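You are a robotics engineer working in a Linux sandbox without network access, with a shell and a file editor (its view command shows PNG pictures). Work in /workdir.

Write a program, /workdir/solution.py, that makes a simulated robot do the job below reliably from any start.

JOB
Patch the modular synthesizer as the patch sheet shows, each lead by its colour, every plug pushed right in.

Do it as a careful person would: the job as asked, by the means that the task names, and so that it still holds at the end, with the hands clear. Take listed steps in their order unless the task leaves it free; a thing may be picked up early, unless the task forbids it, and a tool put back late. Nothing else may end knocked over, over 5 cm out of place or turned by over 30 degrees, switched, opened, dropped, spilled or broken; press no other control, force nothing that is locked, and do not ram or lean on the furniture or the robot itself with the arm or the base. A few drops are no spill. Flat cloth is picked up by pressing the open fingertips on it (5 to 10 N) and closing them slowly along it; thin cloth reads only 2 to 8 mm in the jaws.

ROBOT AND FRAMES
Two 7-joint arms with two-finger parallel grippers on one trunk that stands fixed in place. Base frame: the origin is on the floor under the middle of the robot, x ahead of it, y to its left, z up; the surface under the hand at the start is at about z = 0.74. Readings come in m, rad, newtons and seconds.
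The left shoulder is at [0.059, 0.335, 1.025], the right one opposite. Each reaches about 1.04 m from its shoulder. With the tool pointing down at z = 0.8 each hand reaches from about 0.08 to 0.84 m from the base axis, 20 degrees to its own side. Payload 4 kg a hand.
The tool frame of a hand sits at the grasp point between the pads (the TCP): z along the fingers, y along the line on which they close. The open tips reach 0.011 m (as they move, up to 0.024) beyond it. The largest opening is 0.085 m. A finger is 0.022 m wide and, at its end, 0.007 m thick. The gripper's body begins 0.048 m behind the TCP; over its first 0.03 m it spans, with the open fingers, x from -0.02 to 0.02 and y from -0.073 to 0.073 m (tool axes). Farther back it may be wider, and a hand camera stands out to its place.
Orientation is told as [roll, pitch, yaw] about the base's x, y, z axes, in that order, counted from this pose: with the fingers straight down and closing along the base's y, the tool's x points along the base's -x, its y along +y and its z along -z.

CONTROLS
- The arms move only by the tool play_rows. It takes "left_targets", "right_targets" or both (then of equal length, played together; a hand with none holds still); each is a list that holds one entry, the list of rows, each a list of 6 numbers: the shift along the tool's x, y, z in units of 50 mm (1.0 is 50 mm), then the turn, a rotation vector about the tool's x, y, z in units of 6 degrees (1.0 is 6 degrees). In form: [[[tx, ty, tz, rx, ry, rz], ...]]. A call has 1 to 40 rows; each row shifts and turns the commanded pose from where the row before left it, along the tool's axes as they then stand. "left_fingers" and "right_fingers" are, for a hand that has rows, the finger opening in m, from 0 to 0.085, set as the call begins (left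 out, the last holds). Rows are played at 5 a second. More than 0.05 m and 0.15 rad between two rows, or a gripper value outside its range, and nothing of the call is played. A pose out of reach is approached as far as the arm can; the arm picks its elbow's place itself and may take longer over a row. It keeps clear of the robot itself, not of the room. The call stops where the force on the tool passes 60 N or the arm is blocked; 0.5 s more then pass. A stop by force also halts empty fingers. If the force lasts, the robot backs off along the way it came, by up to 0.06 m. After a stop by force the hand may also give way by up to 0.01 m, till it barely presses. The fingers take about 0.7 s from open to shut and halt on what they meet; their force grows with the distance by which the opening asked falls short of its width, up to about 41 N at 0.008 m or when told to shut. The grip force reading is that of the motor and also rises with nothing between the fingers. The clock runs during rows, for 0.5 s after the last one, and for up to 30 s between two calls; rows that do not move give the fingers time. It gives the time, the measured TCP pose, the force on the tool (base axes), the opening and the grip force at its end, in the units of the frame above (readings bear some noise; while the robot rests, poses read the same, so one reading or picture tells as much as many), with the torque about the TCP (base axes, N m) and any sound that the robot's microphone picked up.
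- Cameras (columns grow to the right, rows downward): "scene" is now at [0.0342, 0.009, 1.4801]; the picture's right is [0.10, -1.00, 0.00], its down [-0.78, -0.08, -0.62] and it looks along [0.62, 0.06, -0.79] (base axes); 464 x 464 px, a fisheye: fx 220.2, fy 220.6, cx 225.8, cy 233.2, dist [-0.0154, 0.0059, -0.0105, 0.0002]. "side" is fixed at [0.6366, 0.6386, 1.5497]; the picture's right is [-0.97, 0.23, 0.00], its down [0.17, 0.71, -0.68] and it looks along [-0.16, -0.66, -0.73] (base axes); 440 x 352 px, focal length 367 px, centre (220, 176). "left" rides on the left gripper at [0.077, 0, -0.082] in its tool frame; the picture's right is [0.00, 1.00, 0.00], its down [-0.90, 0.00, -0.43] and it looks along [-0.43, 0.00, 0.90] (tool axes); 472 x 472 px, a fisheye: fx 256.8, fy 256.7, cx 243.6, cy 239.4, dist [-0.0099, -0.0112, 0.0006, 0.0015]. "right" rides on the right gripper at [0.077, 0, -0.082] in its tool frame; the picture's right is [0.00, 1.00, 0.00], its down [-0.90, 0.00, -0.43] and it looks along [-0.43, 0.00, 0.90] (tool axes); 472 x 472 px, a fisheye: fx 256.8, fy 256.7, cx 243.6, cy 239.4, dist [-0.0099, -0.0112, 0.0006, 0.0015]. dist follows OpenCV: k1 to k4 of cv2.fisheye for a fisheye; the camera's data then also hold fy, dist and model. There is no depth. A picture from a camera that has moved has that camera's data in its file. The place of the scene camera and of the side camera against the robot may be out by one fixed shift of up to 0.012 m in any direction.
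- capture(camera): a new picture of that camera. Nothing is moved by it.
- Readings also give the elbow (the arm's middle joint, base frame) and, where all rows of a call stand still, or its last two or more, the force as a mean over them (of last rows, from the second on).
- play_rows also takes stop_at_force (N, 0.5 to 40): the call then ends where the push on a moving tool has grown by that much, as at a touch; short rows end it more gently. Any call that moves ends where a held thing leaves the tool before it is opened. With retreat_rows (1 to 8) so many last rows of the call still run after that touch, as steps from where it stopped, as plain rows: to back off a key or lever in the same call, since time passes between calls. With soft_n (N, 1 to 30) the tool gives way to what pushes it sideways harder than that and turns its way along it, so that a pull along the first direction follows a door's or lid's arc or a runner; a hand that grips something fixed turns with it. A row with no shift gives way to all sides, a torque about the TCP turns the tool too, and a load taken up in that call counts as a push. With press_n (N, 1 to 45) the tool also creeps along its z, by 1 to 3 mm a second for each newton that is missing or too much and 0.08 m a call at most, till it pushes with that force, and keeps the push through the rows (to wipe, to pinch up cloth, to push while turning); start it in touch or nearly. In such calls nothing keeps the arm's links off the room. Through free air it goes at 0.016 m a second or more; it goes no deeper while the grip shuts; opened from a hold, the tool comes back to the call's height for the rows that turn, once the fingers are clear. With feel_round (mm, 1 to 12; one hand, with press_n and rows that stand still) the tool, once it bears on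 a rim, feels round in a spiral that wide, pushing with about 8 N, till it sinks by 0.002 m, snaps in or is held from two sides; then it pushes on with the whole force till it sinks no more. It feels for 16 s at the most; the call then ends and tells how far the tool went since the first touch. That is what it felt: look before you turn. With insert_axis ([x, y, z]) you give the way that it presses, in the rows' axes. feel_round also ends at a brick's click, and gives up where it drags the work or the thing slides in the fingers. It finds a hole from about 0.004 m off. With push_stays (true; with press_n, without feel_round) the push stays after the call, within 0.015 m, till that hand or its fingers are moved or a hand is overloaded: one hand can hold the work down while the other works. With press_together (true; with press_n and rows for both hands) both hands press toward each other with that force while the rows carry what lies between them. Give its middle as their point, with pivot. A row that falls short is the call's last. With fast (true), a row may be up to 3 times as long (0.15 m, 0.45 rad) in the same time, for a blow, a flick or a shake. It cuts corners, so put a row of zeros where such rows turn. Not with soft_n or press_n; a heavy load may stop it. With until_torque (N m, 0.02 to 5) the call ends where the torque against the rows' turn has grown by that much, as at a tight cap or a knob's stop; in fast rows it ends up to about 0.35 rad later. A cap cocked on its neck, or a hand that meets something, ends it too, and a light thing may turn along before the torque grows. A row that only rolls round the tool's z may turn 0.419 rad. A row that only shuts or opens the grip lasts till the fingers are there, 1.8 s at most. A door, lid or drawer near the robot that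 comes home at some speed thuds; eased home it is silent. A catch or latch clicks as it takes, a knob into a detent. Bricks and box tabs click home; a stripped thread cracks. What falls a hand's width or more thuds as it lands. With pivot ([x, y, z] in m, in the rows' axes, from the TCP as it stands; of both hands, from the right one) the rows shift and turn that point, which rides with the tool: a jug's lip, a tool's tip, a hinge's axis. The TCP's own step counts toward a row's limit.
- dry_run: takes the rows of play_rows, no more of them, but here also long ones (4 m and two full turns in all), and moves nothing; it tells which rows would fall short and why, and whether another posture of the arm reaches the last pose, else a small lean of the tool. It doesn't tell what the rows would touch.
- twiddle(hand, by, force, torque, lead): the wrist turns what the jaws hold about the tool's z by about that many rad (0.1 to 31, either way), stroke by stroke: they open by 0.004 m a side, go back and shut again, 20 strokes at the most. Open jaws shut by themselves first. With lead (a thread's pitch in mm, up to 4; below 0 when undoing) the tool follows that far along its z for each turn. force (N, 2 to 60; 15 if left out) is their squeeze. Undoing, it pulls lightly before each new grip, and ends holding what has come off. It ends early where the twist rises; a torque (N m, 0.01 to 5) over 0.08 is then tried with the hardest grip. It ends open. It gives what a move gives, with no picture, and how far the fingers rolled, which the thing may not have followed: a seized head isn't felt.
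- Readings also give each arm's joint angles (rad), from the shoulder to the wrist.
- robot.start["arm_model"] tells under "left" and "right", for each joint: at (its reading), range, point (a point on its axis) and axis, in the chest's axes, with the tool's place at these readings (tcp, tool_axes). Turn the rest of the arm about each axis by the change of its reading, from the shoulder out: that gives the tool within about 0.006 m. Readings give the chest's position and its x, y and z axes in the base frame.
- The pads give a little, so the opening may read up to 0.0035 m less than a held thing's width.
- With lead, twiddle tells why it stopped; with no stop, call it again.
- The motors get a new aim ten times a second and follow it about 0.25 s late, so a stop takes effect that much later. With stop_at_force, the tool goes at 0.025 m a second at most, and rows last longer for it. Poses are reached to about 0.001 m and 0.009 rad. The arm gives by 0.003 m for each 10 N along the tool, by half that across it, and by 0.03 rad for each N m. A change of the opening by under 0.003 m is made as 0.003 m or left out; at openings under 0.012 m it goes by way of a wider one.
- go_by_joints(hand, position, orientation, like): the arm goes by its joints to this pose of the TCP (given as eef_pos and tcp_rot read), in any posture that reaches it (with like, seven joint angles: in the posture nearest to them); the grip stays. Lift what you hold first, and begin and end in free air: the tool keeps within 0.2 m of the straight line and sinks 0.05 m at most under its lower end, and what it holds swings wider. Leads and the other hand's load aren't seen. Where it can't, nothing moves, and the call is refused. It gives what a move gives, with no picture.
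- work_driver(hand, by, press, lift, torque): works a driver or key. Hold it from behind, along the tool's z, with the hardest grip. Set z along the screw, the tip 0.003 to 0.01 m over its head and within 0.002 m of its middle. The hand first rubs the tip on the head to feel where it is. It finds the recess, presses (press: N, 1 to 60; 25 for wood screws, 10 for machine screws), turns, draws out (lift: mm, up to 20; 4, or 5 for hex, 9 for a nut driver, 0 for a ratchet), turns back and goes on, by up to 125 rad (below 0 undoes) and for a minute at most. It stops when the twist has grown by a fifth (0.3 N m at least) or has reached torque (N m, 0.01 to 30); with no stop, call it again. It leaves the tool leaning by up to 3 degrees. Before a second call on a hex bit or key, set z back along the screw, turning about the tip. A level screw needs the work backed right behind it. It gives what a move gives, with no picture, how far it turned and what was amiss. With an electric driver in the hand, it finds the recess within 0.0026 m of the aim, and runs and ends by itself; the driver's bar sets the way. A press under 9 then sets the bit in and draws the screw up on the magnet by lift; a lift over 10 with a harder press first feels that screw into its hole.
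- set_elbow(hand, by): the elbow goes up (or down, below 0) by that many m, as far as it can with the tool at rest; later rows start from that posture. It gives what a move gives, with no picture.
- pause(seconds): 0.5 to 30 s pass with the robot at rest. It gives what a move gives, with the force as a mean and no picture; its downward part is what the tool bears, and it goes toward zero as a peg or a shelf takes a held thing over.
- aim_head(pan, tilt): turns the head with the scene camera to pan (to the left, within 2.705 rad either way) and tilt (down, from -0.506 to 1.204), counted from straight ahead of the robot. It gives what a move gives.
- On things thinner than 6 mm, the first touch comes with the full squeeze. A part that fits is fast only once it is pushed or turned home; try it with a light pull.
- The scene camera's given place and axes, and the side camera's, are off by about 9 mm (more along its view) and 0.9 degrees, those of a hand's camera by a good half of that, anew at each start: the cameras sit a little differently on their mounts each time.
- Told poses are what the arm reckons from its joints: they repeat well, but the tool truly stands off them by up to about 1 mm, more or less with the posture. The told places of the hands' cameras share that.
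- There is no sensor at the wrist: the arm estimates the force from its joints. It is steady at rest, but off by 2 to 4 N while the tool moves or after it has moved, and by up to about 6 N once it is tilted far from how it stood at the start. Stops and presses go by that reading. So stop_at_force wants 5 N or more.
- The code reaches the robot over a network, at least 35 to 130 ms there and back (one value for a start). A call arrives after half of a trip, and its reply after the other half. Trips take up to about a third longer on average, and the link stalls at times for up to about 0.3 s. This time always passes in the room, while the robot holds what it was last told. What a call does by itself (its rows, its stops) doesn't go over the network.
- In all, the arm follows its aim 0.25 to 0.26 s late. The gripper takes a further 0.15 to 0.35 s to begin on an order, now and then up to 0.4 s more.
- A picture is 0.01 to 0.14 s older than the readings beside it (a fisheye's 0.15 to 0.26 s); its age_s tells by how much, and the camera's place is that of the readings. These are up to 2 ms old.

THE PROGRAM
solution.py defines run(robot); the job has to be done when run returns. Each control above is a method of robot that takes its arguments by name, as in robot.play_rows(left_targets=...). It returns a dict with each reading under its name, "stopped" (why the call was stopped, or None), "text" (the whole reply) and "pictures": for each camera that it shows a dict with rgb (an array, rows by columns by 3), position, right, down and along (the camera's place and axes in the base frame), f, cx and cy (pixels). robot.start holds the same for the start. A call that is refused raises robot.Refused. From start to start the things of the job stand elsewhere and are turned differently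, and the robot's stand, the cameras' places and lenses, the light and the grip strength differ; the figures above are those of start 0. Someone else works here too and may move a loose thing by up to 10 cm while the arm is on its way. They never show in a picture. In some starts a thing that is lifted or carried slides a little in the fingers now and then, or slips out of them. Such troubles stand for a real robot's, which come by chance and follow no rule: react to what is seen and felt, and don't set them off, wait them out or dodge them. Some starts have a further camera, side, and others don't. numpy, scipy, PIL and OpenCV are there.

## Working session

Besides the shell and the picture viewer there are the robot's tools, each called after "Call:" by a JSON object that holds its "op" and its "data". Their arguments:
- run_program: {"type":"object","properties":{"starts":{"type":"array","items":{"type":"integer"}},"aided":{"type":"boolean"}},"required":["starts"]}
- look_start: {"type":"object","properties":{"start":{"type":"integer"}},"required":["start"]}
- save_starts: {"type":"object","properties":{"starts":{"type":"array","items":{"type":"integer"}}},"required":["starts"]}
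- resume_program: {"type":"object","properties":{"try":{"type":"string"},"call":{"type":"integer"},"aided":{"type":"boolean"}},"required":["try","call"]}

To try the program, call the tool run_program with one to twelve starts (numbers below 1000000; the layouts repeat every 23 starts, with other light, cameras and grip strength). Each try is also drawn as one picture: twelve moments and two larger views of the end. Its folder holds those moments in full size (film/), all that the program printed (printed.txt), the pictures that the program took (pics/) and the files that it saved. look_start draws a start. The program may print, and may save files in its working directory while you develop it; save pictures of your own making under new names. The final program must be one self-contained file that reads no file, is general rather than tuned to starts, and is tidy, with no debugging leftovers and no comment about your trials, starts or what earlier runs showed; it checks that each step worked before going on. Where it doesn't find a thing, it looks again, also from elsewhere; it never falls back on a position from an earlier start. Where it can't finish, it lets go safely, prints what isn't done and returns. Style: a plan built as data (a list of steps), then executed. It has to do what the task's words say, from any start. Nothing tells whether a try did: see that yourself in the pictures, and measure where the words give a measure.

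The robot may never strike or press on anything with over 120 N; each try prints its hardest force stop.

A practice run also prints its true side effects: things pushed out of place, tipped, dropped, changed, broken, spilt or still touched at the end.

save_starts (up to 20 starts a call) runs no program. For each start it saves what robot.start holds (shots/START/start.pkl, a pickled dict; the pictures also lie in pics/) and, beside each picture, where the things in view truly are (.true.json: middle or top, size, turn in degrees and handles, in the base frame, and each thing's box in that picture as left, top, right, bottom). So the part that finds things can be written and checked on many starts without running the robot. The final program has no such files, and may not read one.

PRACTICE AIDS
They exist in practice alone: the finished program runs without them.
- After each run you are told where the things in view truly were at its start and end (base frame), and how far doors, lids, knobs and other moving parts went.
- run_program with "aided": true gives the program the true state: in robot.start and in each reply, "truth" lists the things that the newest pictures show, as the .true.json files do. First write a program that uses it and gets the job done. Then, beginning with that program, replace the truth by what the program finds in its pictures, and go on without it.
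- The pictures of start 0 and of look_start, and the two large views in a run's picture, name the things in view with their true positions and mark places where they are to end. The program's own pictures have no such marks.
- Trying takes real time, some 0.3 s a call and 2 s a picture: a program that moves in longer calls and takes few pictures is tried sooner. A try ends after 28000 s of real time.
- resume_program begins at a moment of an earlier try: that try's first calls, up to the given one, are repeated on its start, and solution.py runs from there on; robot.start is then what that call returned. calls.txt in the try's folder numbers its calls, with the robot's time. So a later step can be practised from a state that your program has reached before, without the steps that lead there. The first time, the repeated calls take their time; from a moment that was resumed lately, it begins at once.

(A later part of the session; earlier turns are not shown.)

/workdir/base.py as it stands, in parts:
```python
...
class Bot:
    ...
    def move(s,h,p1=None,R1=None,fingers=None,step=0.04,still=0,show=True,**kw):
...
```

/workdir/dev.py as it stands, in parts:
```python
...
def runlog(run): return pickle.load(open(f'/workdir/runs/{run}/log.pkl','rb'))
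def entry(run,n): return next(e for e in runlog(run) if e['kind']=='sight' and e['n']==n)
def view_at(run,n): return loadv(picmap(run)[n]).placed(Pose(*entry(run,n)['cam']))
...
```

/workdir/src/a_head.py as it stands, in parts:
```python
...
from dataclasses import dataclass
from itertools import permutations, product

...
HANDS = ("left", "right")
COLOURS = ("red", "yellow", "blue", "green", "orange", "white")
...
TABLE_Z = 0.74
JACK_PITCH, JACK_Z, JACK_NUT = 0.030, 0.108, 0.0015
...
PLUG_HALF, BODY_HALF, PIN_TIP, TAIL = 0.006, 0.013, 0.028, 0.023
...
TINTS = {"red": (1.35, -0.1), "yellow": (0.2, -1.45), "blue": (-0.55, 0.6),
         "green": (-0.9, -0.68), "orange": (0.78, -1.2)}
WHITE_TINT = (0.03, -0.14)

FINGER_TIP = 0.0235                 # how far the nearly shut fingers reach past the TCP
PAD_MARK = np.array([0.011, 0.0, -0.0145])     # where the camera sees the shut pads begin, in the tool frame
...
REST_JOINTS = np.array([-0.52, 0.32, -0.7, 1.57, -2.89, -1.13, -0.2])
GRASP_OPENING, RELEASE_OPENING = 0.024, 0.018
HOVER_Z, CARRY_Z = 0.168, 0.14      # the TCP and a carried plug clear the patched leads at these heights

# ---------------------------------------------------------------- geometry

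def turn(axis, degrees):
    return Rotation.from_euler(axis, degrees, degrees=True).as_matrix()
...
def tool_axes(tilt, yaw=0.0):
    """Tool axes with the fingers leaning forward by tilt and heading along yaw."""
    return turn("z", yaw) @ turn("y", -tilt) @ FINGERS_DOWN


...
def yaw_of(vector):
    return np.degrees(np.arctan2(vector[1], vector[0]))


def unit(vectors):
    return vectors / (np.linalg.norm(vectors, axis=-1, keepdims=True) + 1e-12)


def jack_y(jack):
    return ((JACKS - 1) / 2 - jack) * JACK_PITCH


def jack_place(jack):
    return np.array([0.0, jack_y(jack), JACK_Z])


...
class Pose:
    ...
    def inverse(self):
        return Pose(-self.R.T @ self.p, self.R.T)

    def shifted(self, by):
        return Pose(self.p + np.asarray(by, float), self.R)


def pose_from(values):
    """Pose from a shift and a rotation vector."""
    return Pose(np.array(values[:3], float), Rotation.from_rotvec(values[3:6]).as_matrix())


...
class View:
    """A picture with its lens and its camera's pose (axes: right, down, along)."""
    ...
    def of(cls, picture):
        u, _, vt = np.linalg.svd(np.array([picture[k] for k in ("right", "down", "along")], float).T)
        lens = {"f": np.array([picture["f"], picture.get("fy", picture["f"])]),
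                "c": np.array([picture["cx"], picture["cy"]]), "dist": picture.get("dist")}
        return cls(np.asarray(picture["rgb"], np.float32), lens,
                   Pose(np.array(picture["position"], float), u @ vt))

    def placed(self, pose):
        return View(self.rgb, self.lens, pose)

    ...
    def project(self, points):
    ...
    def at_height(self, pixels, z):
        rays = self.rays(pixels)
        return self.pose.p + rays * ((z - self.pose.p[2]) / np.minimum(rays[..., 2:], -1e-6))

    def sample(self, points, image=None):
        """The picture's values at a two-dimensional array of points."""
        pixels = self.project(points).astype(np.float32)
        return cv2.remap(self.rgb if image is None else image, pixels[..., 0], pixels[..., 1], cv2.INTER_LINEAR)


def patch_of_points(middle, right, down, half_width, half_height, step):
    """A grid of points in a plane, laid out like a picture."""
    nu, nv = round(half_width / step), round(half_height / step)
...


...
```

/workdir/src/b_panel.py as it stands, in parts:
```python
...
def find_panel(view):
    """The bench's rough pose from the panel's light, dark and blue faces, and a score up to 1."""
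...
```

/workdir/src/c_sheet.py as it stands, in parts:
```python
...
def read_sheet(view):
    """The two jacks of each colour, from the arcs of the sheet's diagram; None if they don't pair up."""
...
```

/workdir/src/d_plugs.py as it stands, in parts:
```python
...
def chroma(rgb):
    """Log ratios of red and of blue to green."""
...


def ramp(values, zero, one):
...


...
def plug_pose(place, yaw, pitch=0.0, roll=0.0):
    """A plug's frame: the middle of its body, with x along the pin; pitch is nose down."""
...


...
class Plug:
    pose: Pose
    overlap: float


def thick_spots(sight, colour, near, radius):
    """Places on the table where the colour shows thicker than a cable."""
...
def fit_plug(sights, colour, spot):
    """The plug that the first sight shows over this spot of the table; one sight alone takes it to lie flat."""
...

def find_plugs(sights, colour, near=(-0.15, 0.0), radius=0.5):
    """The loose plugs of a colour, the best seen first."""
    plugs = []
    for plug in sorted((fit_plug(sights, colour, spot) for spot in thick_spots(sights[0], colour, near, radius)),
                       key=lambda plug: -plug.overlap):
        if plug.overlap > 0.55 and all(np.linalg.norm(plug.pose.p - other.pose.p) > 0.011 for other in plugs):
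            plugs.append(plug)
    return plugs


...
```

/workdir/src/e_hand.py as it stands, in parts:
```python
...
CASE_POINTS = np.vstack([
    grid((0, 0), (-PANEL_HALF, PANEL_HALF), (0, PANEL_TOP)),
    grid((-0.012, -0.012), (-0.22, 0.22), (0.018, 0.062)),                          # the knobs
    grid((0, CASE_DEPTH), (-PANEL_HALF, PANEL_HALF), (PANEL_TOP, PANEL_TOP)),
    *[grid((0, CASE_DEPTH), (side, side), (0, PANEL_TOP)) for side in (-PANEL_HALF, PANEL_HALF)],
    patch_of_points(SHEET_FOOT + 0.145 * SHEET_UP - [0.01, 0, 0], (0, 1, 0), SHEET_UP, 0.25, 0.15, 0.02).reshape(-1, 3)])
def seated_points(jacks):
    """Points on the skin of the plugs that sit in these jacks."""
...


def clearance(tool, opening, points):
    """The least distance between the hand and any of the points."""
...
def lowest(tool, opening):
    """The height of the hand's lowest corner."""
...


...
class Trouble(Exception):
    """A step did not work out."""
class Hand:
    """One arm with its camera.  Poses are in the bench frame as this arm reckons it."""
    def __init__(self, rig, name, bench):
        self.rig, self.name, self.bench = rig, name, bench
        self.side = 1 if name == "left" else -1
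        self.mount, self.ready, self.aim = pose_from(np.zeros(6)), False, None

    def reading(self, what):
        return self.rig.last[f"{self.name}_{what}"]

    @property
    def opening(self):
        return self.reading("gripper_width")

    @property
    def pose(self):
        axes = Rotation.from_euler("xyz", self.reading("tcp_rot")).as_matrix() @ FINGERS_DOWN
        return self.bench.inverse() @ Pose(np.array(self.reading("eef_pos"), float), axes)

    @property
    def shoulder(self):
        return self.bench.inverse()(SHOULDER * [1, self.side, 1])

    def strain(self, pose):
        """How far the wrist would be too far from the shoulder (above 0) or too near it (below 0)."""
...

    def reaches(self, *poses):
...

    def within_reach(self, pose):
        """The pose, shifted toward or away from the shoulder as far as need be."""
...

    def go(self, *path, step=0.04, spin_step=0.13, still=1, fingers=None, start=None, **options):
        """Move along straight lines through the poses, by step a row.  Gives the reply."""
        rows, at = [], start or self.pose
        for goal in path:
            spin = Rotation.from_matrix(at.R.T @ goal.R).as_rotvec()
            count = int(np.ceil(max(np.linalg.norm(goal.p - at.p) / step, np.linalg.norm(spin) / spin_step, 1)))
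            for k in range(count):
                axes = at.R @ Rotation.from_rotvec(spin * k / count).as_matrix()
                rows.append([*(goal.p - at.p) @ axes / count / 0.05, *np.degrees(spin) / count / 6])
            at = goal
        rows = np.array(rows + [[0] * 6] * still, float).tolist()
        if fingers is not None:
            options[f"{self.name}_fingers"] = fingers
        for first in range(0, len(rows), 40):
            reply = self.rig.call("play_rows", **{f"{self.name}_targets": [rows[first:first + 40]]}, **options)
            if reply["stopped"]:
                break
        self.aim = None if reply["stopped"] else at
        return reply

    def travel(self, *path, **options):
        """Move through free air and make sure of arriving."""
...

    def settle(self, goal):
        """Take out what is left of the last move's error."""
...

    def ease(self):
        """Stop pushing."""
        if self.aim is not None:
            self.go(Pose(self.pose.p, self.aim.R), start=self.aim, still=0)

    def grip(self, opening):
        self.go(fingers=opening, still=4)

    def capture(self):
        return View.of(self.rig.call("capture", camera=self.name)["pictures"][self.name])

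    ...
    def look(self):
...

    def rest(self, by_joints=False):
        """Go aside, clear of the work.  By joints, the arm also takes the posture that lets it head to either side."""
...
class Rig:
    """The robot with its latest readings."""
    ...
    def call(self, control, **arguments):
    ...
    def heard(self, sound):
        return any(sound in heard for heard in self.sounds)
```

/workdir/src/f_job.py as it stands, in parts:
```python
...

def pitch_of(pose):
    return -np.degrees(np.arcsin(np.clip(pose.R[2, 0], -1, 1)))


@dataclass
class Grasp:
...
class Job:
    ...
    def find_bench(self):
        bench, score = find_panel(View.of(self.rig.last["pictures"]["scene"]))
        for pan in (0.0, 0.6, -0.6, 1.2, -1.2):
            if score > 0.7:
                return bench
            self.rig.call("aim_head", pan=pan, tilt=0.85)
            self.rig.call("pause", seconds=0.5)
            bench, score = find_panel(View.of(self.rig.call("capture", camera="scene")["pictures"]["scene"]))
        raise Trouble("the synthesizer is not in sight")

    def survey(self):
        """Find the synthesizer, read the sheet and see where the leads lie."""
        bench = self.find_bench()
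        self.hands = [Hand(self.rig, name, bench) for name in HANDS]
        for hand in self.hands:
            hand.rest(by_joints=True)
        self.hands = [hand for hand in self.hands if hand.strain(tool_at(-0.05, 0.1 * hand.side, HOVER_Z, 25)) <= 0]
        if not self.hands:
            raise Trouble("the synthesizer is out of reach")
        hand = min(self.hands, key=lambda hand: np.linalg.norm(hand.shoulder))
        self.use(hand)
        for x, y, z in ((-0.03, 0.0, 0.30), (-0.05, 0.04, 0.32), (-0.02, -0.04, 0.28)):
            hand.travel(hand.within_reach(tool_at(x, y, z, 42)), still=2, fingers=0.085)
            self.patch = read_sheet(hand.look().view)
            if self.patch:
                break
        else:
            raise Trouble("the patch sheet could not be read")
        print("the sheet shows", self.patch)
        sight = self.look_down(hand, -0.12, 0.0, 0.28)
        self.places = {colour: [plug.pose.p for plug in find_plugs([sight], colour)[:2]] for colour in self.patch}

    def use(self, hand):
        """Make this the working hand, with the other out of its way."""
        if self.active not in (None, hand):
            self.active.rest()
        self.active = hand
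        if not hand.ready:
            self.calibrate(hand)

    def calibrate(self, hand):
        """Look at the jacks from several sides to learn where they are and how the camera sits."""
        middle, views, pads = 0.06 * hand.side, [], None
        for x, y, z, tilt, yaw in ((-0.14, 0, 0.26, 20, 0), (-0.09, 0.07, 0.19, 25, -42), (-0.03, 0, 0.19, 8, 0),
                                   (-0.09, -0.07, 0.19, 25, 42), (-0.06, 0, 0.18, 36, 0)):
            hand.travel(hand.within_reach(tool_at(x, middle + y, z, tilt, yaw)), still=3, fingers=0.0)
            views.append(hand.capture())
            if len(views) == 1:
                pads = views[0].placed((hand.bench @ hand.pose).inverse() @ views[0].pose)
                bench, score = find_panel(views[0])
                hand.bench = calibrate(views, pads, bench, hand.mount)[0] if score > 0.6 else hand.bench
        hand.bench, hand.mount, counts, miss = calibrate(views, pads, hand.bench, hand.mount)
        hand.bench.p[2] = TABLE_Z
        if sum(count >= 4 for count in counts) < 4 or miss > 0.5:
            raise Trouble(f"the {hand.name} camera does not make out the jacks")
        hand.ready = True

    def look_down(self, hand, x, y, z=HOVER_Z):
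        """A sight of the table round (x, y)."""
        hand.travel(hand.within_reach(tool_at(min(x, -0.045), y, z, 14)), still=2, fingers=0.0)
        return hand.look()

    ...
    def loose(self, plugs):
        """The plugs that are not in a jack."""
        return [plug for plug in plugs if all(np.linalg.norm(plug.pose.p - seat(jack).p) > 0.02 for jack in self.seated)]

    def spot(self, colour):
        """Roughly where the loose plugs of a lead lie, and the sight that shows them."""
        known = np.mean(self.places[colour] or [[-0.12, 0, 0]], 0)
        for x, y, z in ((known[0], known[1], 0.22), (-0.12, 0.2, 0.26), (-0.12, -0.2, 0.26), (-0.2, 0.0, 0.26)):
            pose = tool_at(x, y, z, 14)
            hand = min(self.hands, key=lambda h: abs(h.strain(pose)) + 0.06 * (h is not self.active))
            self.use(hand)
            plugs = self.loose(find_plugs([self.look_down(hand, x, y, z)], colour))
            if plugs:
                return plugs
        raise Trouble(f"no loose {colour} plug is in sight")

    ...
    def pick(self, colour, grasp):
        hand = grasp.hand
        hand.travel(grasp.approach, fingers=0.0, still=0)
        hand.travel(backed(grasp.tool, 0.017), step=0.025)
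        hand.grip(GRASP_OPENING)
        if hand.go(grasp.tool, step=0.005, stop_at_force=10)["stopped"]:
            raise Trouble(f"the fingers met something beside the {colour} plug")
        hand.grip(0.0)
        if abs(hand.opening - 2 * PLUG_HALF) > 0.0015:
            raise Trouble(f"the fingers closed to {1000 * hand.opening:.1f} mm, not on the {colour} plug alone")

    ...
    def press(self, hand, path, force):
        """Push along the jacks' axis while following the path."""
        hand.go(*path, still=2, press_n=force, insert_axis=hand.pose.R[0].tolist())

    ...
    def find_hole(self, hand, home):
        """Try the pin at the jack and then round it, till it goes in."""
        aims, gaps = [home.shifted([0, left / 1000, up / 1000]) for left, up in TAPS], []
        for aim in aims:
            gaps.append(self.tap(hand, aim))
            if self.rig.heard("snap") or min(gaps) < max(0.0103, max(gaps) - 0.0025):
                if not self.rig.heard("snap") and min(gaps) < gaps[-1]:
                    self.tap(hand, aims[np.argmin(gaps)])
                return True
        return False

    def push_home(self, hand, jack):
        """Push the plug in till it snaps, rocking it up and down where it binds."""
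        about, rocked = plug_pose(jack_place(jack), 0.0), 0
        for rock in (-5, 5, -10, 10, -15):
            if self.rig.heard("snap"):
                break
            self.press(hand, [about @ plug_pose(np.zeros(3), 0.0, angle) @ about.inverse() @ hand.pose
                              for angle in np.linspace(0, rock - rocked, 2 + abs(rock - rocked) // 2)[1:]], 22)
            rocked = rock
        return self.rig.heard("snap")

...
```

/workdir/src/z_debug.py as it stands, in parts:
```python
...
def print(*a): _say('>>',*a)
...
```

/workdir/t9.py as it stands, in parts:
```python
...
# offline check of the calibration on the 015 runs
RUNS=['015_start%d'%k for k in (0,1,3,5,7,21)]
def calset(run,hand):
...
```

View /workdir/v/a.png

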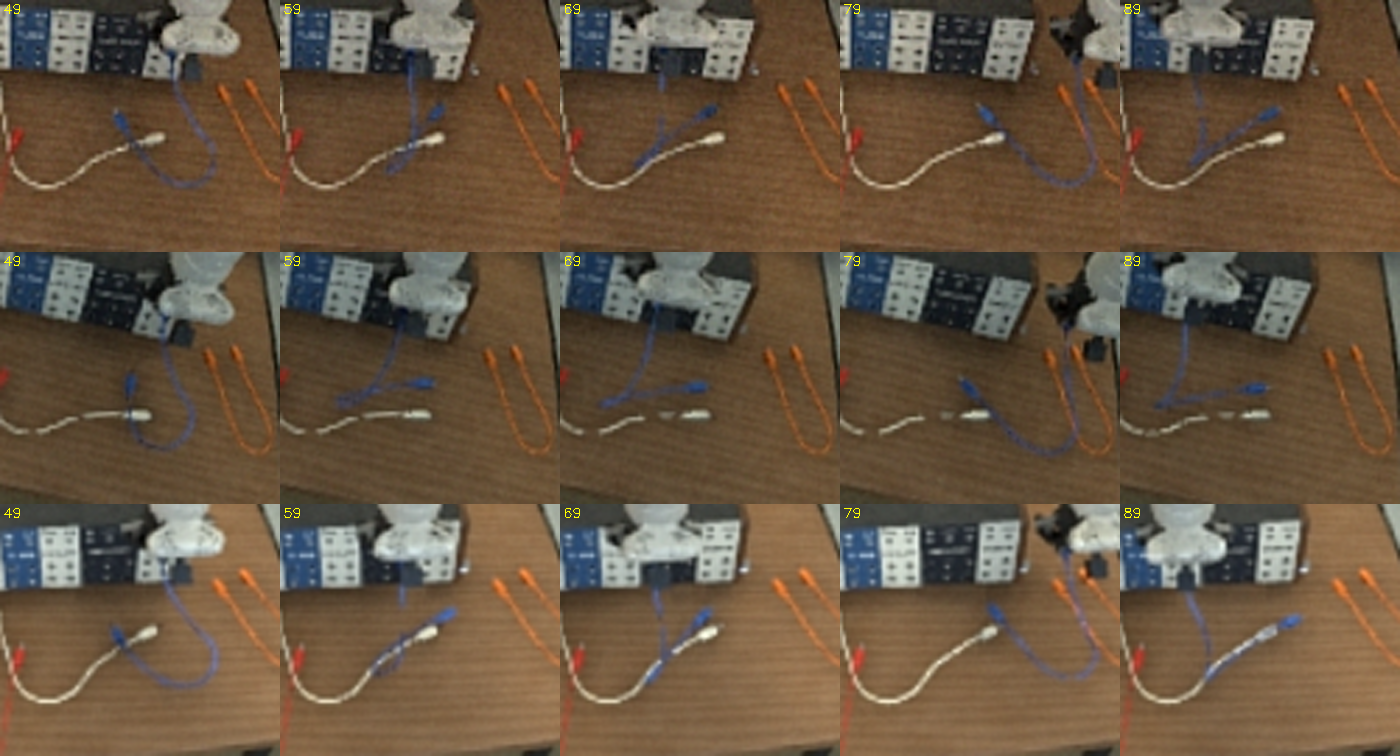

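View /workdir/v/b.png

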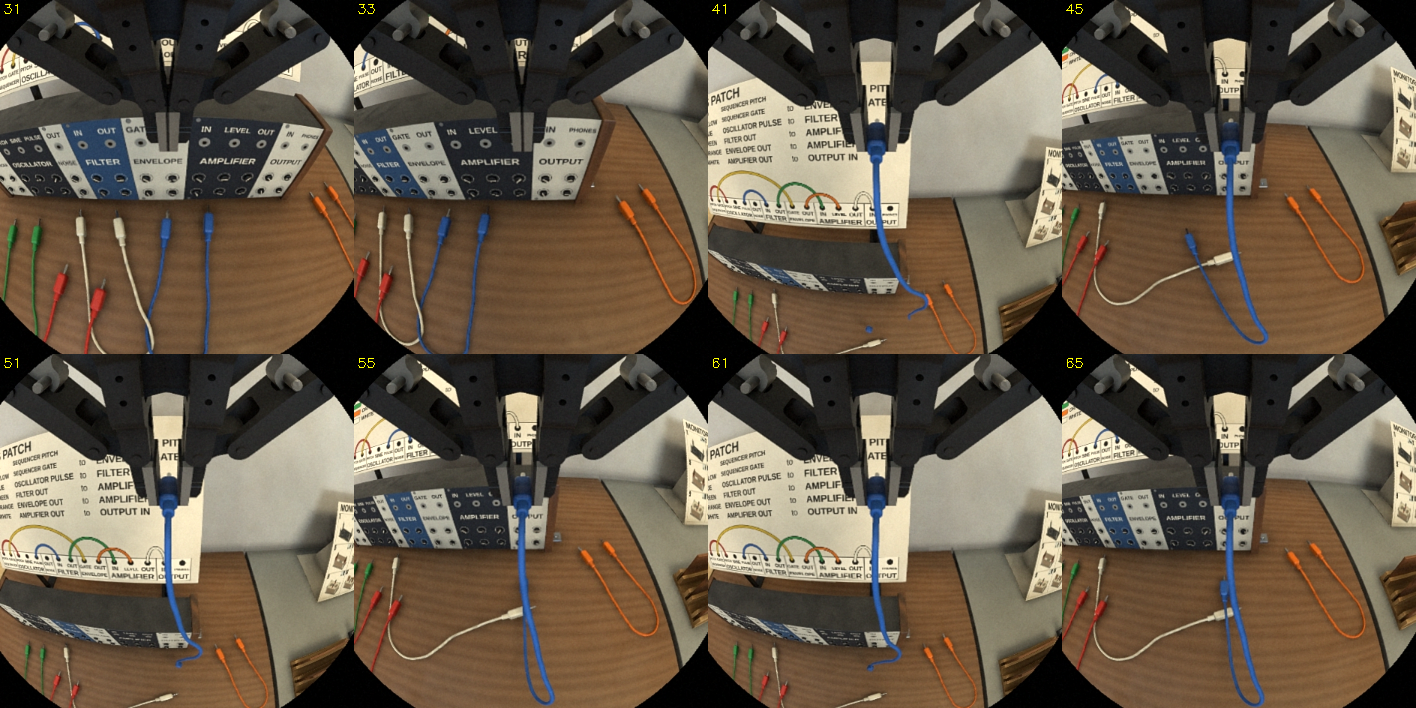

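```bash
cd /workdir && cp src/f_job.py /tmp/f_job_old.py && cat > src/f_plan.py <<'E'


# ---------------------------------------------------------------- choosing grasps

def tool_at(x, y, z, tilt, yaw=0.0):
    return Pose(np.array([x, y, z], float), tool_axes(tilt, yaw))


def grip_on_plug(lean):
    """The tool's pose in a plug's frame: leaning forward over it, the fingers just short of its front."""
    sin, cos = np.sin(np.radians(lean)), np.cos(np.radians(lean))
    return tool_at(BODY_HALF - 0.003 - FINGER_TIP * sin - 0.011 * cos, 0, FINGER_TIP * cos + 0.011 * sin - 0.005, lean)


def seat(jack):
    return plug_pose(jack_place(jack) - [BODY_HALF + JACK_NUT, 0, 0], 0.0)


def backed(tool, by):
    return tool.shifted(-by * tool.R[:, 2])


def raised(tool):
    """The tool drawn back along its fingers to the height where it is free to move."""
    return backed(tool, max(0.0, HOVER_Z - tool.p[2]) / max(-tool.R[2, 2], 0.5))


@dataclass
class Grasp:
    hand: Hand
    tool: Pose
    held: Pose      # the plug in the tool frame
    opening: float
    cost: float


def best_grasp(hand, plug, jack, obstacles, fussy=0):
    """The best grasp of a plug that is free of the obstacles and can bring it to the jack, or None.

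    The jaws may close askew, turning the plug their way.  Where a cable lies beside the plug, they stay above it."""
    yaw, pitch, best = yaw_of(plug.pose.R[:, 0]), pitch_of(plug.pose), None
    floor, ideal = (0.0045, 16) if plug.crowded else (0.001, 22)
    options = sorted((abs(lean - ideal) / 10 + abs(roll) / 6 + abs(skew) / 15 + (yaw + skew) ** 2 * (1 + 2 * fussy) / 6000,
                      lean, roll, skew)
                     for lean, roll, skew in product((10, 16, 22, 28, 34, 42, 50), (0, 12, -12, 24, -24), (0, 20, -20, 40, -40))
                     if abs(yaw + skew) < 100)
    for cost, lean, roll, skew in options:
        if best and best.cost < cost:
            break
        frame = plug_pose(plug.pose.p, yaw + skew, pitch, roll)
        tool, opening = frame @ grip_on_plug(lean), GRASP_OPENING + 2 * BODY_HALF * np.sin(np.radians(abs(skew)))
        short = max(0.0, floor - lowest(tool, 0.015))
        tool = tool.shifted([0, 0, short])
        held = tool.inverse() @ frame
        held.p[1] = 0
        if short > 0.0045 or tool.R[2, 2] > -0.6 or not hand.reaches(tool, raised(tool), raised(seat(jack) @ held.inverse())):
            continue
        room = min(clearance(Pose(p, tool.R), opening, obstacles) for p in np.linspace(tool.p, raised(tool).p, 6))
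        cost += 100 * max(0.0, 0.012 - room)
        if room > 0.004 and (best is None or cost < best.cost):
            best = Grasp(hand, tool, held, opening, cost)
    return best


# ---------------------------------------------------------------- planning

@dataclass
class Way:
    """How a lead's first plug goes in, and where its second plug then lies."""
    cost: float
    plug: Plug
    jack: int
    landing: np.ndarray
    lift: bool      # whether the second plug is lifted and laid there, or just left to trail


def cover(place, patched):
    """How much the loops of the patched leads hang over a place on the table."""
    spans = [sorted(jack_y(jack) for jack in jacks) for jacks in patched]
    return sum(ramp(max(right - place[1], place[1] - left), 0.06, 0.0) for right, left in spans) * ramp(place[0], -0.26, -0.16)


def serves(hand, place, jack):
    """Whether a hand can take a plug from a place on the table to a jack."""
    return hand.reaches(tool_at(*place[:2], 0.03, 22), raised(seat(jack) @ grip_on_plug(22)))


def ways_for(jacks, plugs, patched, strangers, hands):
    """The ways to begin a lead, given its loose plugs, the jacks of the patched leads and the other loose plugs."""
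    clutter = np.array([plug.pose([x, 0, 0]) for plug in strangers for x in (0.02, -0.02, -0.06, -0.1, -0.14)] + [[1, 0, 0]])
    ways = []
    for plug, (jack, last) in product(plugs, permutations(jacks)):
        y, options = jack_y(jack), []
        for trailing in (other.pose.p for other in plugs if other is not plug):
            off = trailing[1] - y
            crossed = (plug.pose.p[1] - trailing[1]) * off > 0
            options.append(([trailing[0], y + np.clip(off, -0.2, 0.2)], False, 2 * crossed + 10 * max(0.0, abs(off) - 0.2)))
        for off in (0.08, -0.08, 0.11, -0.11, 0.14, -0.14):
            nearest = np.linalg.norm(clutter[:, :2] - [LANDING_X, y + off], axis=1).min()
            options.append(([LANDING_X, y + off], True, 2 + 2 * ramp(nearest, 0.05, 0.02) + 9 * (y + off > 0.33)))
        for landing, lift, cost in options:
            draped = sum((jack_y(j) - y) * (jack_y(j) - landing[1]) < 0 for pair in patched for j in pair)
            cost += (3 * cover(landing, patched) + 2 * cover(plug.pose.p, patched) + draped
                     + 4 * ramp(abs(landing[1] - y), 0.11, 0.04) * (0.3 if lift else 1)
                     + 10 * (not any(serves(hand, landing, last) for hand in hands))
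                     + 10 * (not any(serves(hand, plug.pose.p, jack) for hand in hands)))
            ways.append(Way(float(cost), plug, jack, np.array([*landing, PLUG_HALF]), lift))
    return sorted(ways, key=lambda way: way.cost)


@dataclass
class Step:
    action: str
    colour: str = None


def make_plan(patch, places, hands):
    """The steps of the job, with the leads in the order in which they are least in each other's way."""
    @cache
    def effort(colour, before):
        strangers = [plug for other in patch if other != colour and other not in before for plug in places[other]]
        ways = ways_for(patch[colour], places[colour], [patch[other] for other in before], strangers, hands)
        return ways[0].cost if ways else 0.0

    order = min(permutations(patch), key=lambda order: sum(effort(c, frozenset(order[:k])) for k, c in enumerate(order)))
    return [Step("patch", colour) for colour in order] + [Step("inspect")]
E
rm src/f_job.py; cat > src/g_job.py <<'E'


# ---------------------------------------------------------------- the job

class Job:
    def __init__(self, robot):
        self.rig = Rig(robot)
        self.hands, self.active = [], None
        self.patch = {}                 # colour: its two jacks
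        self.places = {}                # colour: its loose plugs as last seen or expected
        self.seated = {}                # jack: colour
        self.shelf = None               # the tool's pose for putting the held plug down again

    # ---- looking

    def find_bench(self):
        bench, score = find_panel(View.of(self.rig.last["pictures"]["scene"]))
        for pan in (0.0, 0.6, -0.6, 1.2, -1.2):
            if score > 0.7:
                return bench
            self.rig.call("aim_head", pan=pan, tilt=0.85)
            self.rig.call("pause", seconds=0.5)
            bench, score = find_panel(View.of(self.rig.call("capture", camera="scene")["pictures"]["scene"]))
        raise Trouble("the synthesizer is not in sight")

    def survey(self):
        """Find the synthesizer, read the sheet and see where the leads lie."""
        bench = self.find_bench()
        self.hands = [Hand(self.rig, name, bench) for name in HANDS]
        for hand in self.hands:
            hand.rest(by_joints=True)
        self.hands = [hand for hand in self.hands if hand.strain(tool_at(-0.05, 0.1 * hand.side, HOVER_Z, 25)) <= 0]
        if not self.hands:
            raise Trouble("the synthesizer is out of reach")
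        hand = min(self.hands, key=lambda hand: np.linalg.norm(hand.shoulder))
        self.use(hand)
        for x, y, z in ((-0.03, 0.0, 0.30), (-0.05, 0.04, 0.32), (-0.02, -0.04, 0.28)):
            hand.travel(hand.within_reach(tool_at(x, y, z, 42)), still=2, fingers=0.085)
            self.patch = read_sheet(hand.look().view)
            if self.patch:
                break
        else:
            raise Trouble("the patch sheet could not be read")
        sight = self.look_down(hand, -0.12, 0.0, 0.28)
        self.places = {colour: find_plugs([sight], colour)[:2] for colour in self.patch}

    def use(self, hand):
        """Make this the working hand, with the other out of its way."""
        if self.active not in (None, hand):
            self.active.rest()
        self.active = hand
        if not hand.ready:
            self.calibrate(hand)

    def hand_for(self, pose):
        """Take the hand that best reaches a pose into use."""
        self.use(min(self.hands, key=lambda hand: abs(hand.strain(pose)) + 0.05 * (hand is not self.active)))
        return self.active

    def calibrate(self, hand):
        """Look at the jacks from several sides to learn where they are and how the camera sits."""
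        middle, views, pads = 0.06 * hand.side, [], None
        for x, y, z, tilt, yaw in ((-0.14, 0, 0.26, 20, 0), (-0.09, 0.07, 0.19, 25, -42), (-0.03, 0, 0.19, 8, 0),
                                   (-0.09, -0.07, 0.19, 25, 42), (-0.06, 0, 0.18, 36, 0)):
            hand.travel(hand.within_reach(tool_at(x, middle + y, z, tilt, yaw)), still=3, fingers=0.0)
            views.append(hand.capture())
            if len(views) == 1:
                pads = views[0].placed((hand.bench @ hand.pose).inverse() @ views[0].pose)
                bench, score = find_panel(views[0])
                hand.bench = calibrate(views, pads, bench, hand.mount)[0] if score > 0.6 else hand.bench
        hand.bench, hand.mount, counts, miss = calibrate(views, pads, hand.bench, hand.mount)
        hand.bench.p[2] = TABLE_Z
        if sum(count >= 3 for count in counts) < 4 or miss > 0.5:
            raise Trouble(f"the {hand.name} camera does not make out the jacks")
        hand.ready = True

    def look_down(self, hand, x, y, z=HOVER_Z):
        """A sight of the table round (x, y)."""
        hand.travel(hand.within_reach(tool_at(min(x, -0.045), y, z, 14)), still=2, fingers=0.0)
        return hand.look()

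    def loose(self, plugs):
        """The plugs that are not in a jack."""
        return [plug for plug in plugs if all(np.linalg.norm(plug.pose.p - seat(jack).p) > 0.02 for jack in self.seated)]

    def search(self, colour):
        """Look over the table from several places for the loose plugs of a lead."""
        count = sum(jack not in self.seated for jack in self.patch[colour])
        plugs, middle = [], np.mean([jack_y(jack) for jack in self.patch[colour]])
        for x, y in sorted(((-0.14, 0.0), (-0.12, 0.24), (-0.12, -0.24), (-0.24, 0.1), (-0.24, -0.1)),
                           key=lambda place: np.hypot(3 * (place[0] + 0.12), place[1] - middle)):
            sight = self.look_down(self.hand_for(tool_at(x, y, 0.25, 14)), x, y, 0.25)
            plugs = distinct(plugs + find_plugs([sight], colour), 0.03)
            if sum(plug.overlap > 0.78 for plug in plugs) >= count:
                break
        if not plugs:
            raise Trouble(f"no loose {colour} plug is in sight")
        return plugs[:count]

    def locate(self, hand, colour, near):
        """The plug that lies nearest to a place, measured from three sides."""
        for _ in range(2):
            side = 0.05 if hand.pose.p[1] > near[1] else -0.05
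            x = min(near[0], -0.045)
            sights = [self.look_down(hand, x + back, near[1] + left) for back, left in ((0, side), (-0.06, 0), (0, -side))]
            plugs = self.loose(find_plugs(sights, colour, near, 0.13))
            if not plugs:
                raise Trouble(f"the {colour} plug is not where it was expected")
            plug = min(plugs, key=lambda plug: np.linalg.norm(plug.pose.p - near) - 0.3 * plug.overlap)
            if np.linalg.norm((plug.pose.p - near)[:2]) < 0.06:
                break
            near = plug.pose.p
        return settled(plug, sights)

    # ---- handling a plug

    @property
    def obstacles(self):
        return np.vstack([CASE_POINTS, seated_points(self.seated)])

    def pick(self, colour, grasp):
        """Take a plug and raise it clear of the patched leads."""
        hand = grasp.hand
        hand.travel(raised(grasp.tool), fingers=0.0, still=0)
        hand.travel(backed(grasp.tool, 0.018), step=0.025)
        hand.grip(grasp.opening)
        if hand.go(grasp.tool, step=0.005, stop_at_force=10)["stopped"]:
            raise Trouble(f"the fingers met something beside the {colour} plug")
        hand.grip(0.0)
        if not hand.holds_plug:
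            width = hand.opening
            hand.grip(grasp.opening)
            raise Trouble(f"the fingers closed to {1000 * width:.1f} mm, not on the {colour} plug alone")
        self.shelf = grasp.tool

    def check_held(self, colour, grasp):
        hand = grasp.hand
        if not hand.holds_plug:
            raise Trouble(f"the {colour} plug has slipped out of the fingers")
        if share_of(hand.look().view, colour, (hand.pose @ grasp.held)(HELD_SPOTS)) < 0.5:
            raise Trouble(f"the fingers do not hold the {colour} plug as they should")

    def carry(self, grasp, *places, **options):
        """Move the held plug, level and facing the panel, through the places."""
        hand = grasp.hand
        hand.travel(*[hand.within_reach(plug_pose(place, 0.0) @ grasp.held.inverse()) for place in places], **options)

    def lay_down(self, grasp, landing, jack):
        """Lift the lead till its other plug hangs free, and lay that on the table with its pin to the panel."""
        x, y, _ = (grasp.hand.pose @ grasp.held).p
        self.carry(grasp, [x, y, 0.2], step=0.03, still=0)
        self.carry(grasp, [min(x + 0.04, -0.04), y, HANG_Z], step=0.005, stop_at_force=14, still=0)
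        x, y, _ = landing
        self.carry(grasp, [x + HANG_X, y, HANG_Z], step=0.02, still=6)
        self.carry(grasp, [x + 0.02, y, HANG_Z - 0.08], [x - 0.05, y, 0.2], [x - 0.09, (y + jack_y(jack)) / 2, CARRY_Z],
                   step=0.02, still=0)

    def press(self, hand, path, force):
        """Push along the jacks' axis while following the path."""
        hand.go(*path, still=2, press_n=force, insert_axis=hand.pose.R[0].tolist())

    def tap(self, hand, aim):
        """Press the pin on the panel with a slight stir.  Gives the gap left to aim, where it would be right in."""
        before = aim.shifted([BODY_HALF - PIN_TIP - 0.004, 0, 0])
        if hand.pose.p[0] > before.p[0]:
            hand.go(Pose(np.r_[before.p[0], hand.pose.p[1:]], aim.R), step=0.01, still=0)
        hand.travel(before, step=0.015)
        hand.settle(before)
        hand.go(aim, step=0.004, still=0, stop_at_force=7)
        stir = ((1, 0), (0, 1), (-1, 0), (0, -1), (1, 0), (0, 1), (-1, 0), (0, -1), (0, 0))
        self.press(hand, [hand.pose.shifted([0, 0.0012 * y, 0.0012 * z]) for y, z in stir], 17)
        return aim.p[0] - hand.pose.p[0]

    def find_hole(self, hand, home):
        """Try the pin at the jack and then round it, till it goes in."""
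        aims, gaps = [home.shifted([0, left / 1000, up / 1000]) for left, up in TAPS], []
        for aim in aims:
            gaps.append(self.tap(hand, aim))
            if self.rig.heard("snap") or not hand.holds_plug:
                return hand.holds_plug
            if min(gaps) < max(0.0105, max(gaps) - 0.0025):
                if min(gaps) < gaps[-1]:
                    self.tap(hand, aims[np.argmin(gaps)])
                return True
        return False

    def push_home(self, hand, jack):
        """Push the plug in till it snaps, rocking it up and down where it binds."""
        about, rocked = plug_pose(jack_place(jack), 0.0), 0
        for rock in (-5, 5, -10, 10, -15):
            if self.rig.heard("snap") or not hand.holds_plug:
                break
            self.press(hand, [about @ plug_pose(np.zeros(3), 0.0, angle) @ about.inverse() @ hand.pose
                              for angle in np.linspace(0, rock - rocked, 2 + abs(rock - rocked) // 2)[1:]], 22)
            rocked = rock
        return self.rig.heard("snap")

    def insert(self, colour, grasp, jack):
        """Bring the held plug to its jack, push it right in and leave it there."""
        hand = grasp.hand
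        self.carry(grasp, [-0.05, jack_y(jack), CARRY_Z], step=0.025, still=2)
        self.check_held(colour, grasp)
        self.rig.forget("snap")
        home = seat(jack) @ plug_pose(np.zeros(3), 0.0, -0.7) @ grasp.held.inverse()
        if not (self.find_hole(hand, home) and self.push_home(hand, jack)):
            hand.go(hand.pose.shifted([-0.025, 0, 0]), step=0.006)
            raise Trouble(f"the {colour} plug does not go into its jack")
        self.seated[jack], self.shelf = colour, None
        hand.grip(RELEASE_OPENING)
        hand.travel(raised(hand.pose), step=0.02, still=0)

    def unplug(self, colour, jack):
        """Draw a seated plug out again.  Gives the grasp that holds it."""
        tool = seat(jack) @ grip_on_plug(22)
        grasp = Grasp(self.hand_for(raised(tool)), tool, grip_on_plug(22).inverse(), RELEASE_OPENING, 0.0)
        self.pick(colour, grasp)
        self.shelf = tool_at(-0.12, jack_y(jack), 0.025, 22)
        grasp.hand.go(tool.shifted([-0.035, 0, 0]), step=0.006)
        del self.seated[jack]
        self.rig.forget("pop")
        return grasp

    def let_go(self):
        """Put down what the working hand holds, and rise."""
        hand = self.active
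        if self.shelf is not None and hand.opening > 0.002:
            if np.linalg.norm(hand.pose.p - self.shelf.p) > 0.02:
                hand.go(raised(hand.pose), raised(self.shelf), backed(self.shelf, 0.025), step=0.025)
                hand.go(backed(self.shelf, 0.001), step=0.005, stop_at_force=8)
            hand.grip(max(GRASP_OPENING, hand.opening + 0.008))
        self.shelf = None
        hand.go(raised(hand.pose), step=0.025)

    # ---- patching a lead

    def ways(self, colour, plugs):
        patched = [jacks for jacks in self.patch.values() if any(jack in self.seated for jack in jacks)]
        strangers = [plug for other, lying in self.places.items() if other != colour for plug in lying]
        return ways_for(self.patch[colour], plugs, patched, strangers, self.hands)

    def fetch(self, colour, choices, failures):
        """Take up the best of the choices (cost, plug, jack).  Gives its number and the grasp."""
        @cache
        def effort(hand, k):
            _, plug, jack = choices[k]
            grasp = best_grasp(hand, plug, jack, self.obstacles)
            return (hand is not self.active) + (grasp.cost if grasp else 10 + 10 * (not serves(hand, plug.pose.p, jack)))

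        hand, k = min(product(self.hands, range(len(choices))), key=lambda pair: choices[pair[1]][0] + effort(*pair))
        _, plug, jack = choices[k]
        self.use(hand)
        plug = self.locate(hand, colour, plug.pose.p)
        plug.crowded |= failures % 2 == 1
        grasp = best_grasp(hand, plug, jack, self.obstacles, failures)
        if grasp is None:
            self.places[colour] = [plug] if len(choices) == 1 and not serves(hand, plug.pose.p, jack) else []
            raise Trouble(f"the {colour} plug lies where the {hand.name} hand cannot grip it")
        self.pick(colour, grasp)
        hand.travel(raised(grasp.tool), step=0.02, still=0)
        return k, grasp

    def begin_lead(self, colour, grasp, way):
        if way.lift:
            self.lay_down(grasp, way.landing, way.jack)
        self.insert(colour, grasp, way.jack)
        self.places[colour] = [Plug(plug_pose(way.landing, 0.0), 0.0)]

    def first_plug(self, colour, plugs, failures):
        ways = self.ways(colour, plugs)
        ways = [next(way for way in ways if way.plug is plug and way.jack == jack)
                for plug, jack in product(plugs, self.patch[colour])]
        k, grasp = self.fetch(colour, [(way.cost + 3 * failures * np.random.rand(), way.plug, way.jack) for way in ways], failures)
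        self.begin_lead(colour, grasp, ways[k])

    def second_plug(self, colour, plugs, failures):
        jack = next(jack for jack in self.patch[colour] if jack not in self.seated)
        _, grasp = self.fetch(colour, [(0.0, plugs[0], jack)], failures)
        self.insert(colour, grasp, jack)

    def lay_anew(self, colour):
        """Draw the first plug out again, to lay the second down where it can be gripped."""
        grasp = self.unplug(colour, next(jack for jack in self.patch[colour] if jack in self.seated))
        hand = grasp.hand
        ways = [way for way in self.ways(colour, [Plug(plug_pose([-0.1, hand.pose.p[1], 0], 0.0), 0.0)])
                if serves(hand, way.plug.pose.p, way.jack)]
        self.begin_lead(colour, grasp, min(ways, key=lambda way: way.cost + 1.5 * np.random.rand()))

    def patch_lead(self, colour):
        """Put both plugs of a lead into their jacks, in as many attempts as it takes, within reason."""
        failures = 0
        for _ in range(ATTEMPTS):
            count = sum(jack in self.seated for jack in self.patch[colour])
            if count == 2:
                break
            plugs, self.places[colour] = self.places[colour], []
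            try:
                if count == 1 and failures >= 3:
                    failures = 0
                    self.lay_anew(colour)
                else:
                    (self.second_plug if count else self.first_plug)(colour, plugs or self.search(colour), failures)
                    failures = 0
            except Trouble as trouble:
                print(trouble)
                failures += 1
                self.let_go()

    def inspect(self):
        """Look at the patched jacks, and strike off those whose plug is seen in none of the views."""
        doubtful = dict(self.seated)
        for x, y in ((0.02, 0.12), (0.02, 0.0), (0.02, -0.12), (-0.02, -0.2), (-0.02, 0.06), (-0.02, 0.2)):
            if any(abs(jack_y(jack) - y) < 0.12 for jack in doubtful):
                pose = tool_at(x, y, 0.235, 28)
                hand = self.hand_for(pose)
                hand.travel(hand.within_reach(pose), still=2, fingers=0.0)
                view = hand.look().view
                doubtful = {jack: colour for jack, colour in doubtful.items() if abs(jack_y(jack) - y) > 0.12
                            or share_of(view, colour, seat(jack)(SEATED_SPOTS)) < 0.8}
        for jack in doubtful:
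            print(f"the {self.seated.pop(jack)} plug is not in jack {jack + 1}")

    def missing(self):
        return [colour for colour, jacks in self.patch.items() if not all(jack in self.seated for jack in jacks)]


def run(robot):
    job = Job(robot)
    job.survey()
    plan = make_plan(job.patch, job.places, job.hands)
    for step in plan:
        if step.action == "patch":
            job.patch_lead(step.colour)
        else:
            job.inspect()
    job.active.rest()
E
python - <<'E'
s=open('src/a_head.py').read()
s=s.replace('from itertools','from functools import cache\nfrom itertools')
s=s.replace('0.024, 0.018','0.024, 0.017')
s=s.replace('''

# ---------------------------------------------------------------- geometry''','''HANG_X, HANG_Z = 0.075, 0.39        # a plug held this high lets the other hang free, so far behind it
LANDING_X = -0.085                  # where a hanging plug is laid down
# Where the pin is tried, in mm to the left and up from where the jack should be.
TAPS = ((0, 0), (0, -3), (0, 3), (0, -6), (0, 6), (2.5, -1.5), (-2.5, -1.5), (2.5, 1.5), (-2.5, 1.5))
ATTEMPTS = 10                       # for one lead


# ---------------------------------------------------------------- geometry''')
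s=s.replace('''def unit(''','''def pitch_of(pose):
    return -np.degrees(np.arcsin(np.clip(pose.R[2, 0], -1, 1)))


def unit(''')
open('src/a_head.py','w').write(s)
s=open('src/d_plugs.py').read()
s=s.replace('''    overlap: float
''','''    overlap: float          # how well its outline fits what is seen, from 0 to 1
    crowded: bool = False   # whether a cable lies right beside it
''')
s=s[:s.index('def find_plugs')]+'''def distinct(plugs, apart):
    """The plugs that fit well enough, the best first, without those seen twice."""
    kept = []
    for plug in sorted(plugs, key=lambda plug: -plug.overlap):
        if plug.overlap > 0.58 and all(np.linalg.norm(plug.pose.p - other.pose.p) > apart for other in kept):
            kept.append(plug)
    return kept


def find_plugs(sights, colour, near=(-0.15, 0.0), radius=0.5):
    """The plugs of a colour round a place on the table, the best seen first."""
    plugs = []
    for first, sight in enumerate(sights):
        for spot in thick_spots(sight, colour, near, radius):
            if all(np.linalg.norm(sight.view.at_height(sight.view.project(plug.pose.p), PLUG_HALF) - spot) > 0.02
                   for plug in plugs if plug.overlap > 0.75):
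                plugs.append(fit_plug(sights[first:] + sights[:first], colour, spot))
    return distinct(plugs, 0.011)


def settled(plug, sights):
    """The plug as it is to be gripped: flat on the table if it is nearly so, and with a note of cables beside it."""
    pose = plug.pose
    if pose.p[2] < PLUG_HALF + 0.004 and abs(pitch_of(pose) + 2) < 4:
        pose = plug_pose([*pose.p[:2], PLUG_HALF], yaw_of(pose.R[:, 0]))
    zone = patch_of_points((-0.005, 0, 0), (0, 1, 0), (1, 0, 0), 0.02, 0.008, 0.001)
    zone = plug_pose([*pose.p[:2], 0.002], yaw_of(pose.R[:, 0]))(zone[:, np.abs(zone[0, :, 1]) > 0.0085])
    seen = np.min([sight.view.sample(zone, np.max(list(sight.maps.values()), 0)) for sight in sights], 0)
    return Plug(pose, plug.overlap, (seen > 0.5).sum() > 8)


# Rows of points across a plug, where its colour shows when it is held and when it is seated.
HELD_SPOTS = np.array([[(x, y, 0.002) for y in (-0.001, 0, 0.001)] for x in np.linspace(-0.028, -0.014, 8)])
SEATED_SPOTS = np.array([[(x, y, 0.002) for y in (-0.0015, 0, 0.0015)] for x in np.linspace(-0.028, 0.004, 16)])


def share_of(view, colour, rows):
    """The share of the rows of points in which a view shows a colour."""
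    rgb, tints = view.sample(rows), np.array([*TINTS.values(), WHITE_TINT, *GROUND_TINTS])
    nearest = np.linalg.norm(chroma(rgb)[..., None, :] - tints, axis=-1).argmin(-1)
    return (nearest == COLOURS.index(colour)).any(1).mean()
'''
open('src/d_plugs.py','w').write(s)
s=open('src/a_head.py').read()
s=s.replace('WHITE_TINT = (0.03, -0.14)\n','WHITE_TINT = (0.03, -0.14)\nGROUND_TINTS = ((0.38, -0.42), (-0.1, 0.25))    # the table and the dark faces\n')
open('src/a_head.py','w').write(s)
s=open('src/e_hand.py').read()
s=s.replace('''    @property
    def pose(self):''','''    @property
    def holds_plug(self):
        return abs(self.opening - 2 * PLUG_HALF) < 0.0015

    @property
    def pose(self):''')
s=s.replace('''        return any(sound in heard for heard in self.sounds)''','''        return any(sound in heard for heard in self.sounds)

    def forget(self, sound):
        self.sounds = [heard.replace(sound, "") for heard in self.sounds]''')
s=s.replace('spin_step=0.13, ','').replace('/ spin_step','/ 0.13')
i=s.index('    def ease(self)'); j=s.index('    def grip(self')
s=s[:i]+s[j:]
s=s.replace('        self.aim = None if reply["stopped"] else at\n','').replace('self.mount, self.ready, self.aim = pose_from(np.zeros(6)), False, None','self.mount, self.ready = pose_from(np.zeros(6)), False').replace('start=None, ','').replace('start or self.pose','self.pose')
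open('src/e_hand.py','w').write(s)
E
cat > t10.py <<'E'
from dev import *
# colours at the held plug's spots, and of the ground
for run in ['015_start%d'%k for k in (0,1,3,5,7,21)]:
    out={}
    for e in runlog(run):
        if e['kind']=='held':
            s=entry(run,e['n']); v=view_at(run,e['n']); P=(Pose(*s['tool'])@Pose(*e['held']))(HELD_SPOTS)
            out.setdefault(e['colour'],[]).append((share_of(v,e['colour'],P),*np.median(chroma(v.sample(P)).reshape(-1,2),0)))
    e=[e for e in runlog(run) if e['kind']=='sight'][1]; v=view_at(run,e['n'])
    print(run,'table',np.median(chroma(v.sample(patch_of_points((-0.15,0,0),(0,1,0),(1,0,0),0.3,0.1,0.01))).reshape(-1,2),0).round(2),'dark',np.median(chroma(v.sample(patch_of_points((0,0.12,0.09),(0,1,0),(0,0,1),0.03,0.03,0.002))).reshape(-1,2),0).round(2))
    for c,a in out.items(): a=np.array(a); print('   ',c,len(a),np.sort(a[:,0])[:4].round(2),np.median(a[:,1:],0).round(2))
E
python t10.py
```

```text
015_start0 table [ 0.28 -0.34] dark [-0.06  0.1 ]
    red 4 [1. 1. 1. 1.] [ 1.27 -0.18]
    white 8 [1. 1. 1. 1.] [ 0.04 -0.16]
    blue 12 [0.88 0.88 1.   1.  ] [-0.58  0.53]
    green 12 [1. 1. 1. 1.] [-0.92 -0.67]
    yellow 4 [1. 1. 1. 1.] [ 0.23 -1.74]
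    orange 4 [0.75 1.   1.   1.  ] [ 0.71 -0.93]
015_start1 table [ 0.3 -0.3] dark [-0.03  0.11]
    white 6 [1. 1. 1. 1.] [ 0.05 -0.15]
    green 4 [1. 1. 1. 1.] [-0.94 -0.65]
    yellow 4 [1. 1. 1. 1.] [ 0.26 -1.68]
    blue 4 [1. 1. 1. 1.] [-0.59  0.61]
    orange 4 [1. 1. 1. 1.] [ 0.78 -1.26]
015_start3 table [ 0.3  -0.38] dark [-0.    0.03]
    red 4 [1. 1. 1. 1.] [ 1.34 -0.22]
    blue 4 [1. 1. 1. 1.] [-0.63  0.52]
    white 12 [1. 1. 1. 1.] [ 0.05 -0.19]
    green 10 [0.88 1.   1.   1.  ] [-0.99 -0.73]
    yellow 10 [1. 1. 1. 1.] [ 0.25 -1.9 ]
    orange 6 [0.75 0.88 1.   1.  ] [ 0.7 -1.2]
015_start5 table [ 0.28 -0.33] dark [-0.02  0.08]
    red 4 [1. 1. 1. 1.] [ 1.32 -0.22]
    blue 6 [1. 1. 1. 1.] [-0.63  0.55]
    white 12 [1. 1. 1. 1.] [ 0.05 -0.17]
    green 10 [0.62 1.   1.   1.  ] [-0.99 -0.69]
    yellow 8 [1. 1. 1. 1.] [ 0.24 -1.89]
    orange 4 [1. 1. 1. 1.] [ 0.74 -1.19]
015_start7 table [ 0.26 -0.33] dark [-0.06  0.1 ]
    red 4 [1. 1. 1. 1.] [ 1.31 -0.22]
    blue 2 [1. 1.] [-0.71  0.6 ]
    white 12 [1. 1. 1. 1.] [ 0.02 -0.16]
    green 6 [1. 1. 1. 1.] [-1.04 -0.68]
    yellow 4 [1. 1. 1. 1.] [ 0.22 -1.8 ]
    orange 6 [0.75 1.   1.   1.  ] [ 0.78 -1.37]
015_start21 table [ 0.21 -0.32] dark [-0.12  0.1 ]
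    red 4 [1. 1. 1. 1.] [ 1.24 -0.18]
    blue 4 [1. 1. 1. 1.] [-0.75  0.58]
    white 4 [1. 1. 1. 1.] [-0.04 -0.14]
    green 8 [0. 1. 1. 1.] [-1.08 -0.7 ]
    yellow 4 [1. 1. 1. 1.] [ 0.18 -1.87]
    orange 6 [0.88 0.88 0.88 1.  ] [ 0.68 -1.13]
```

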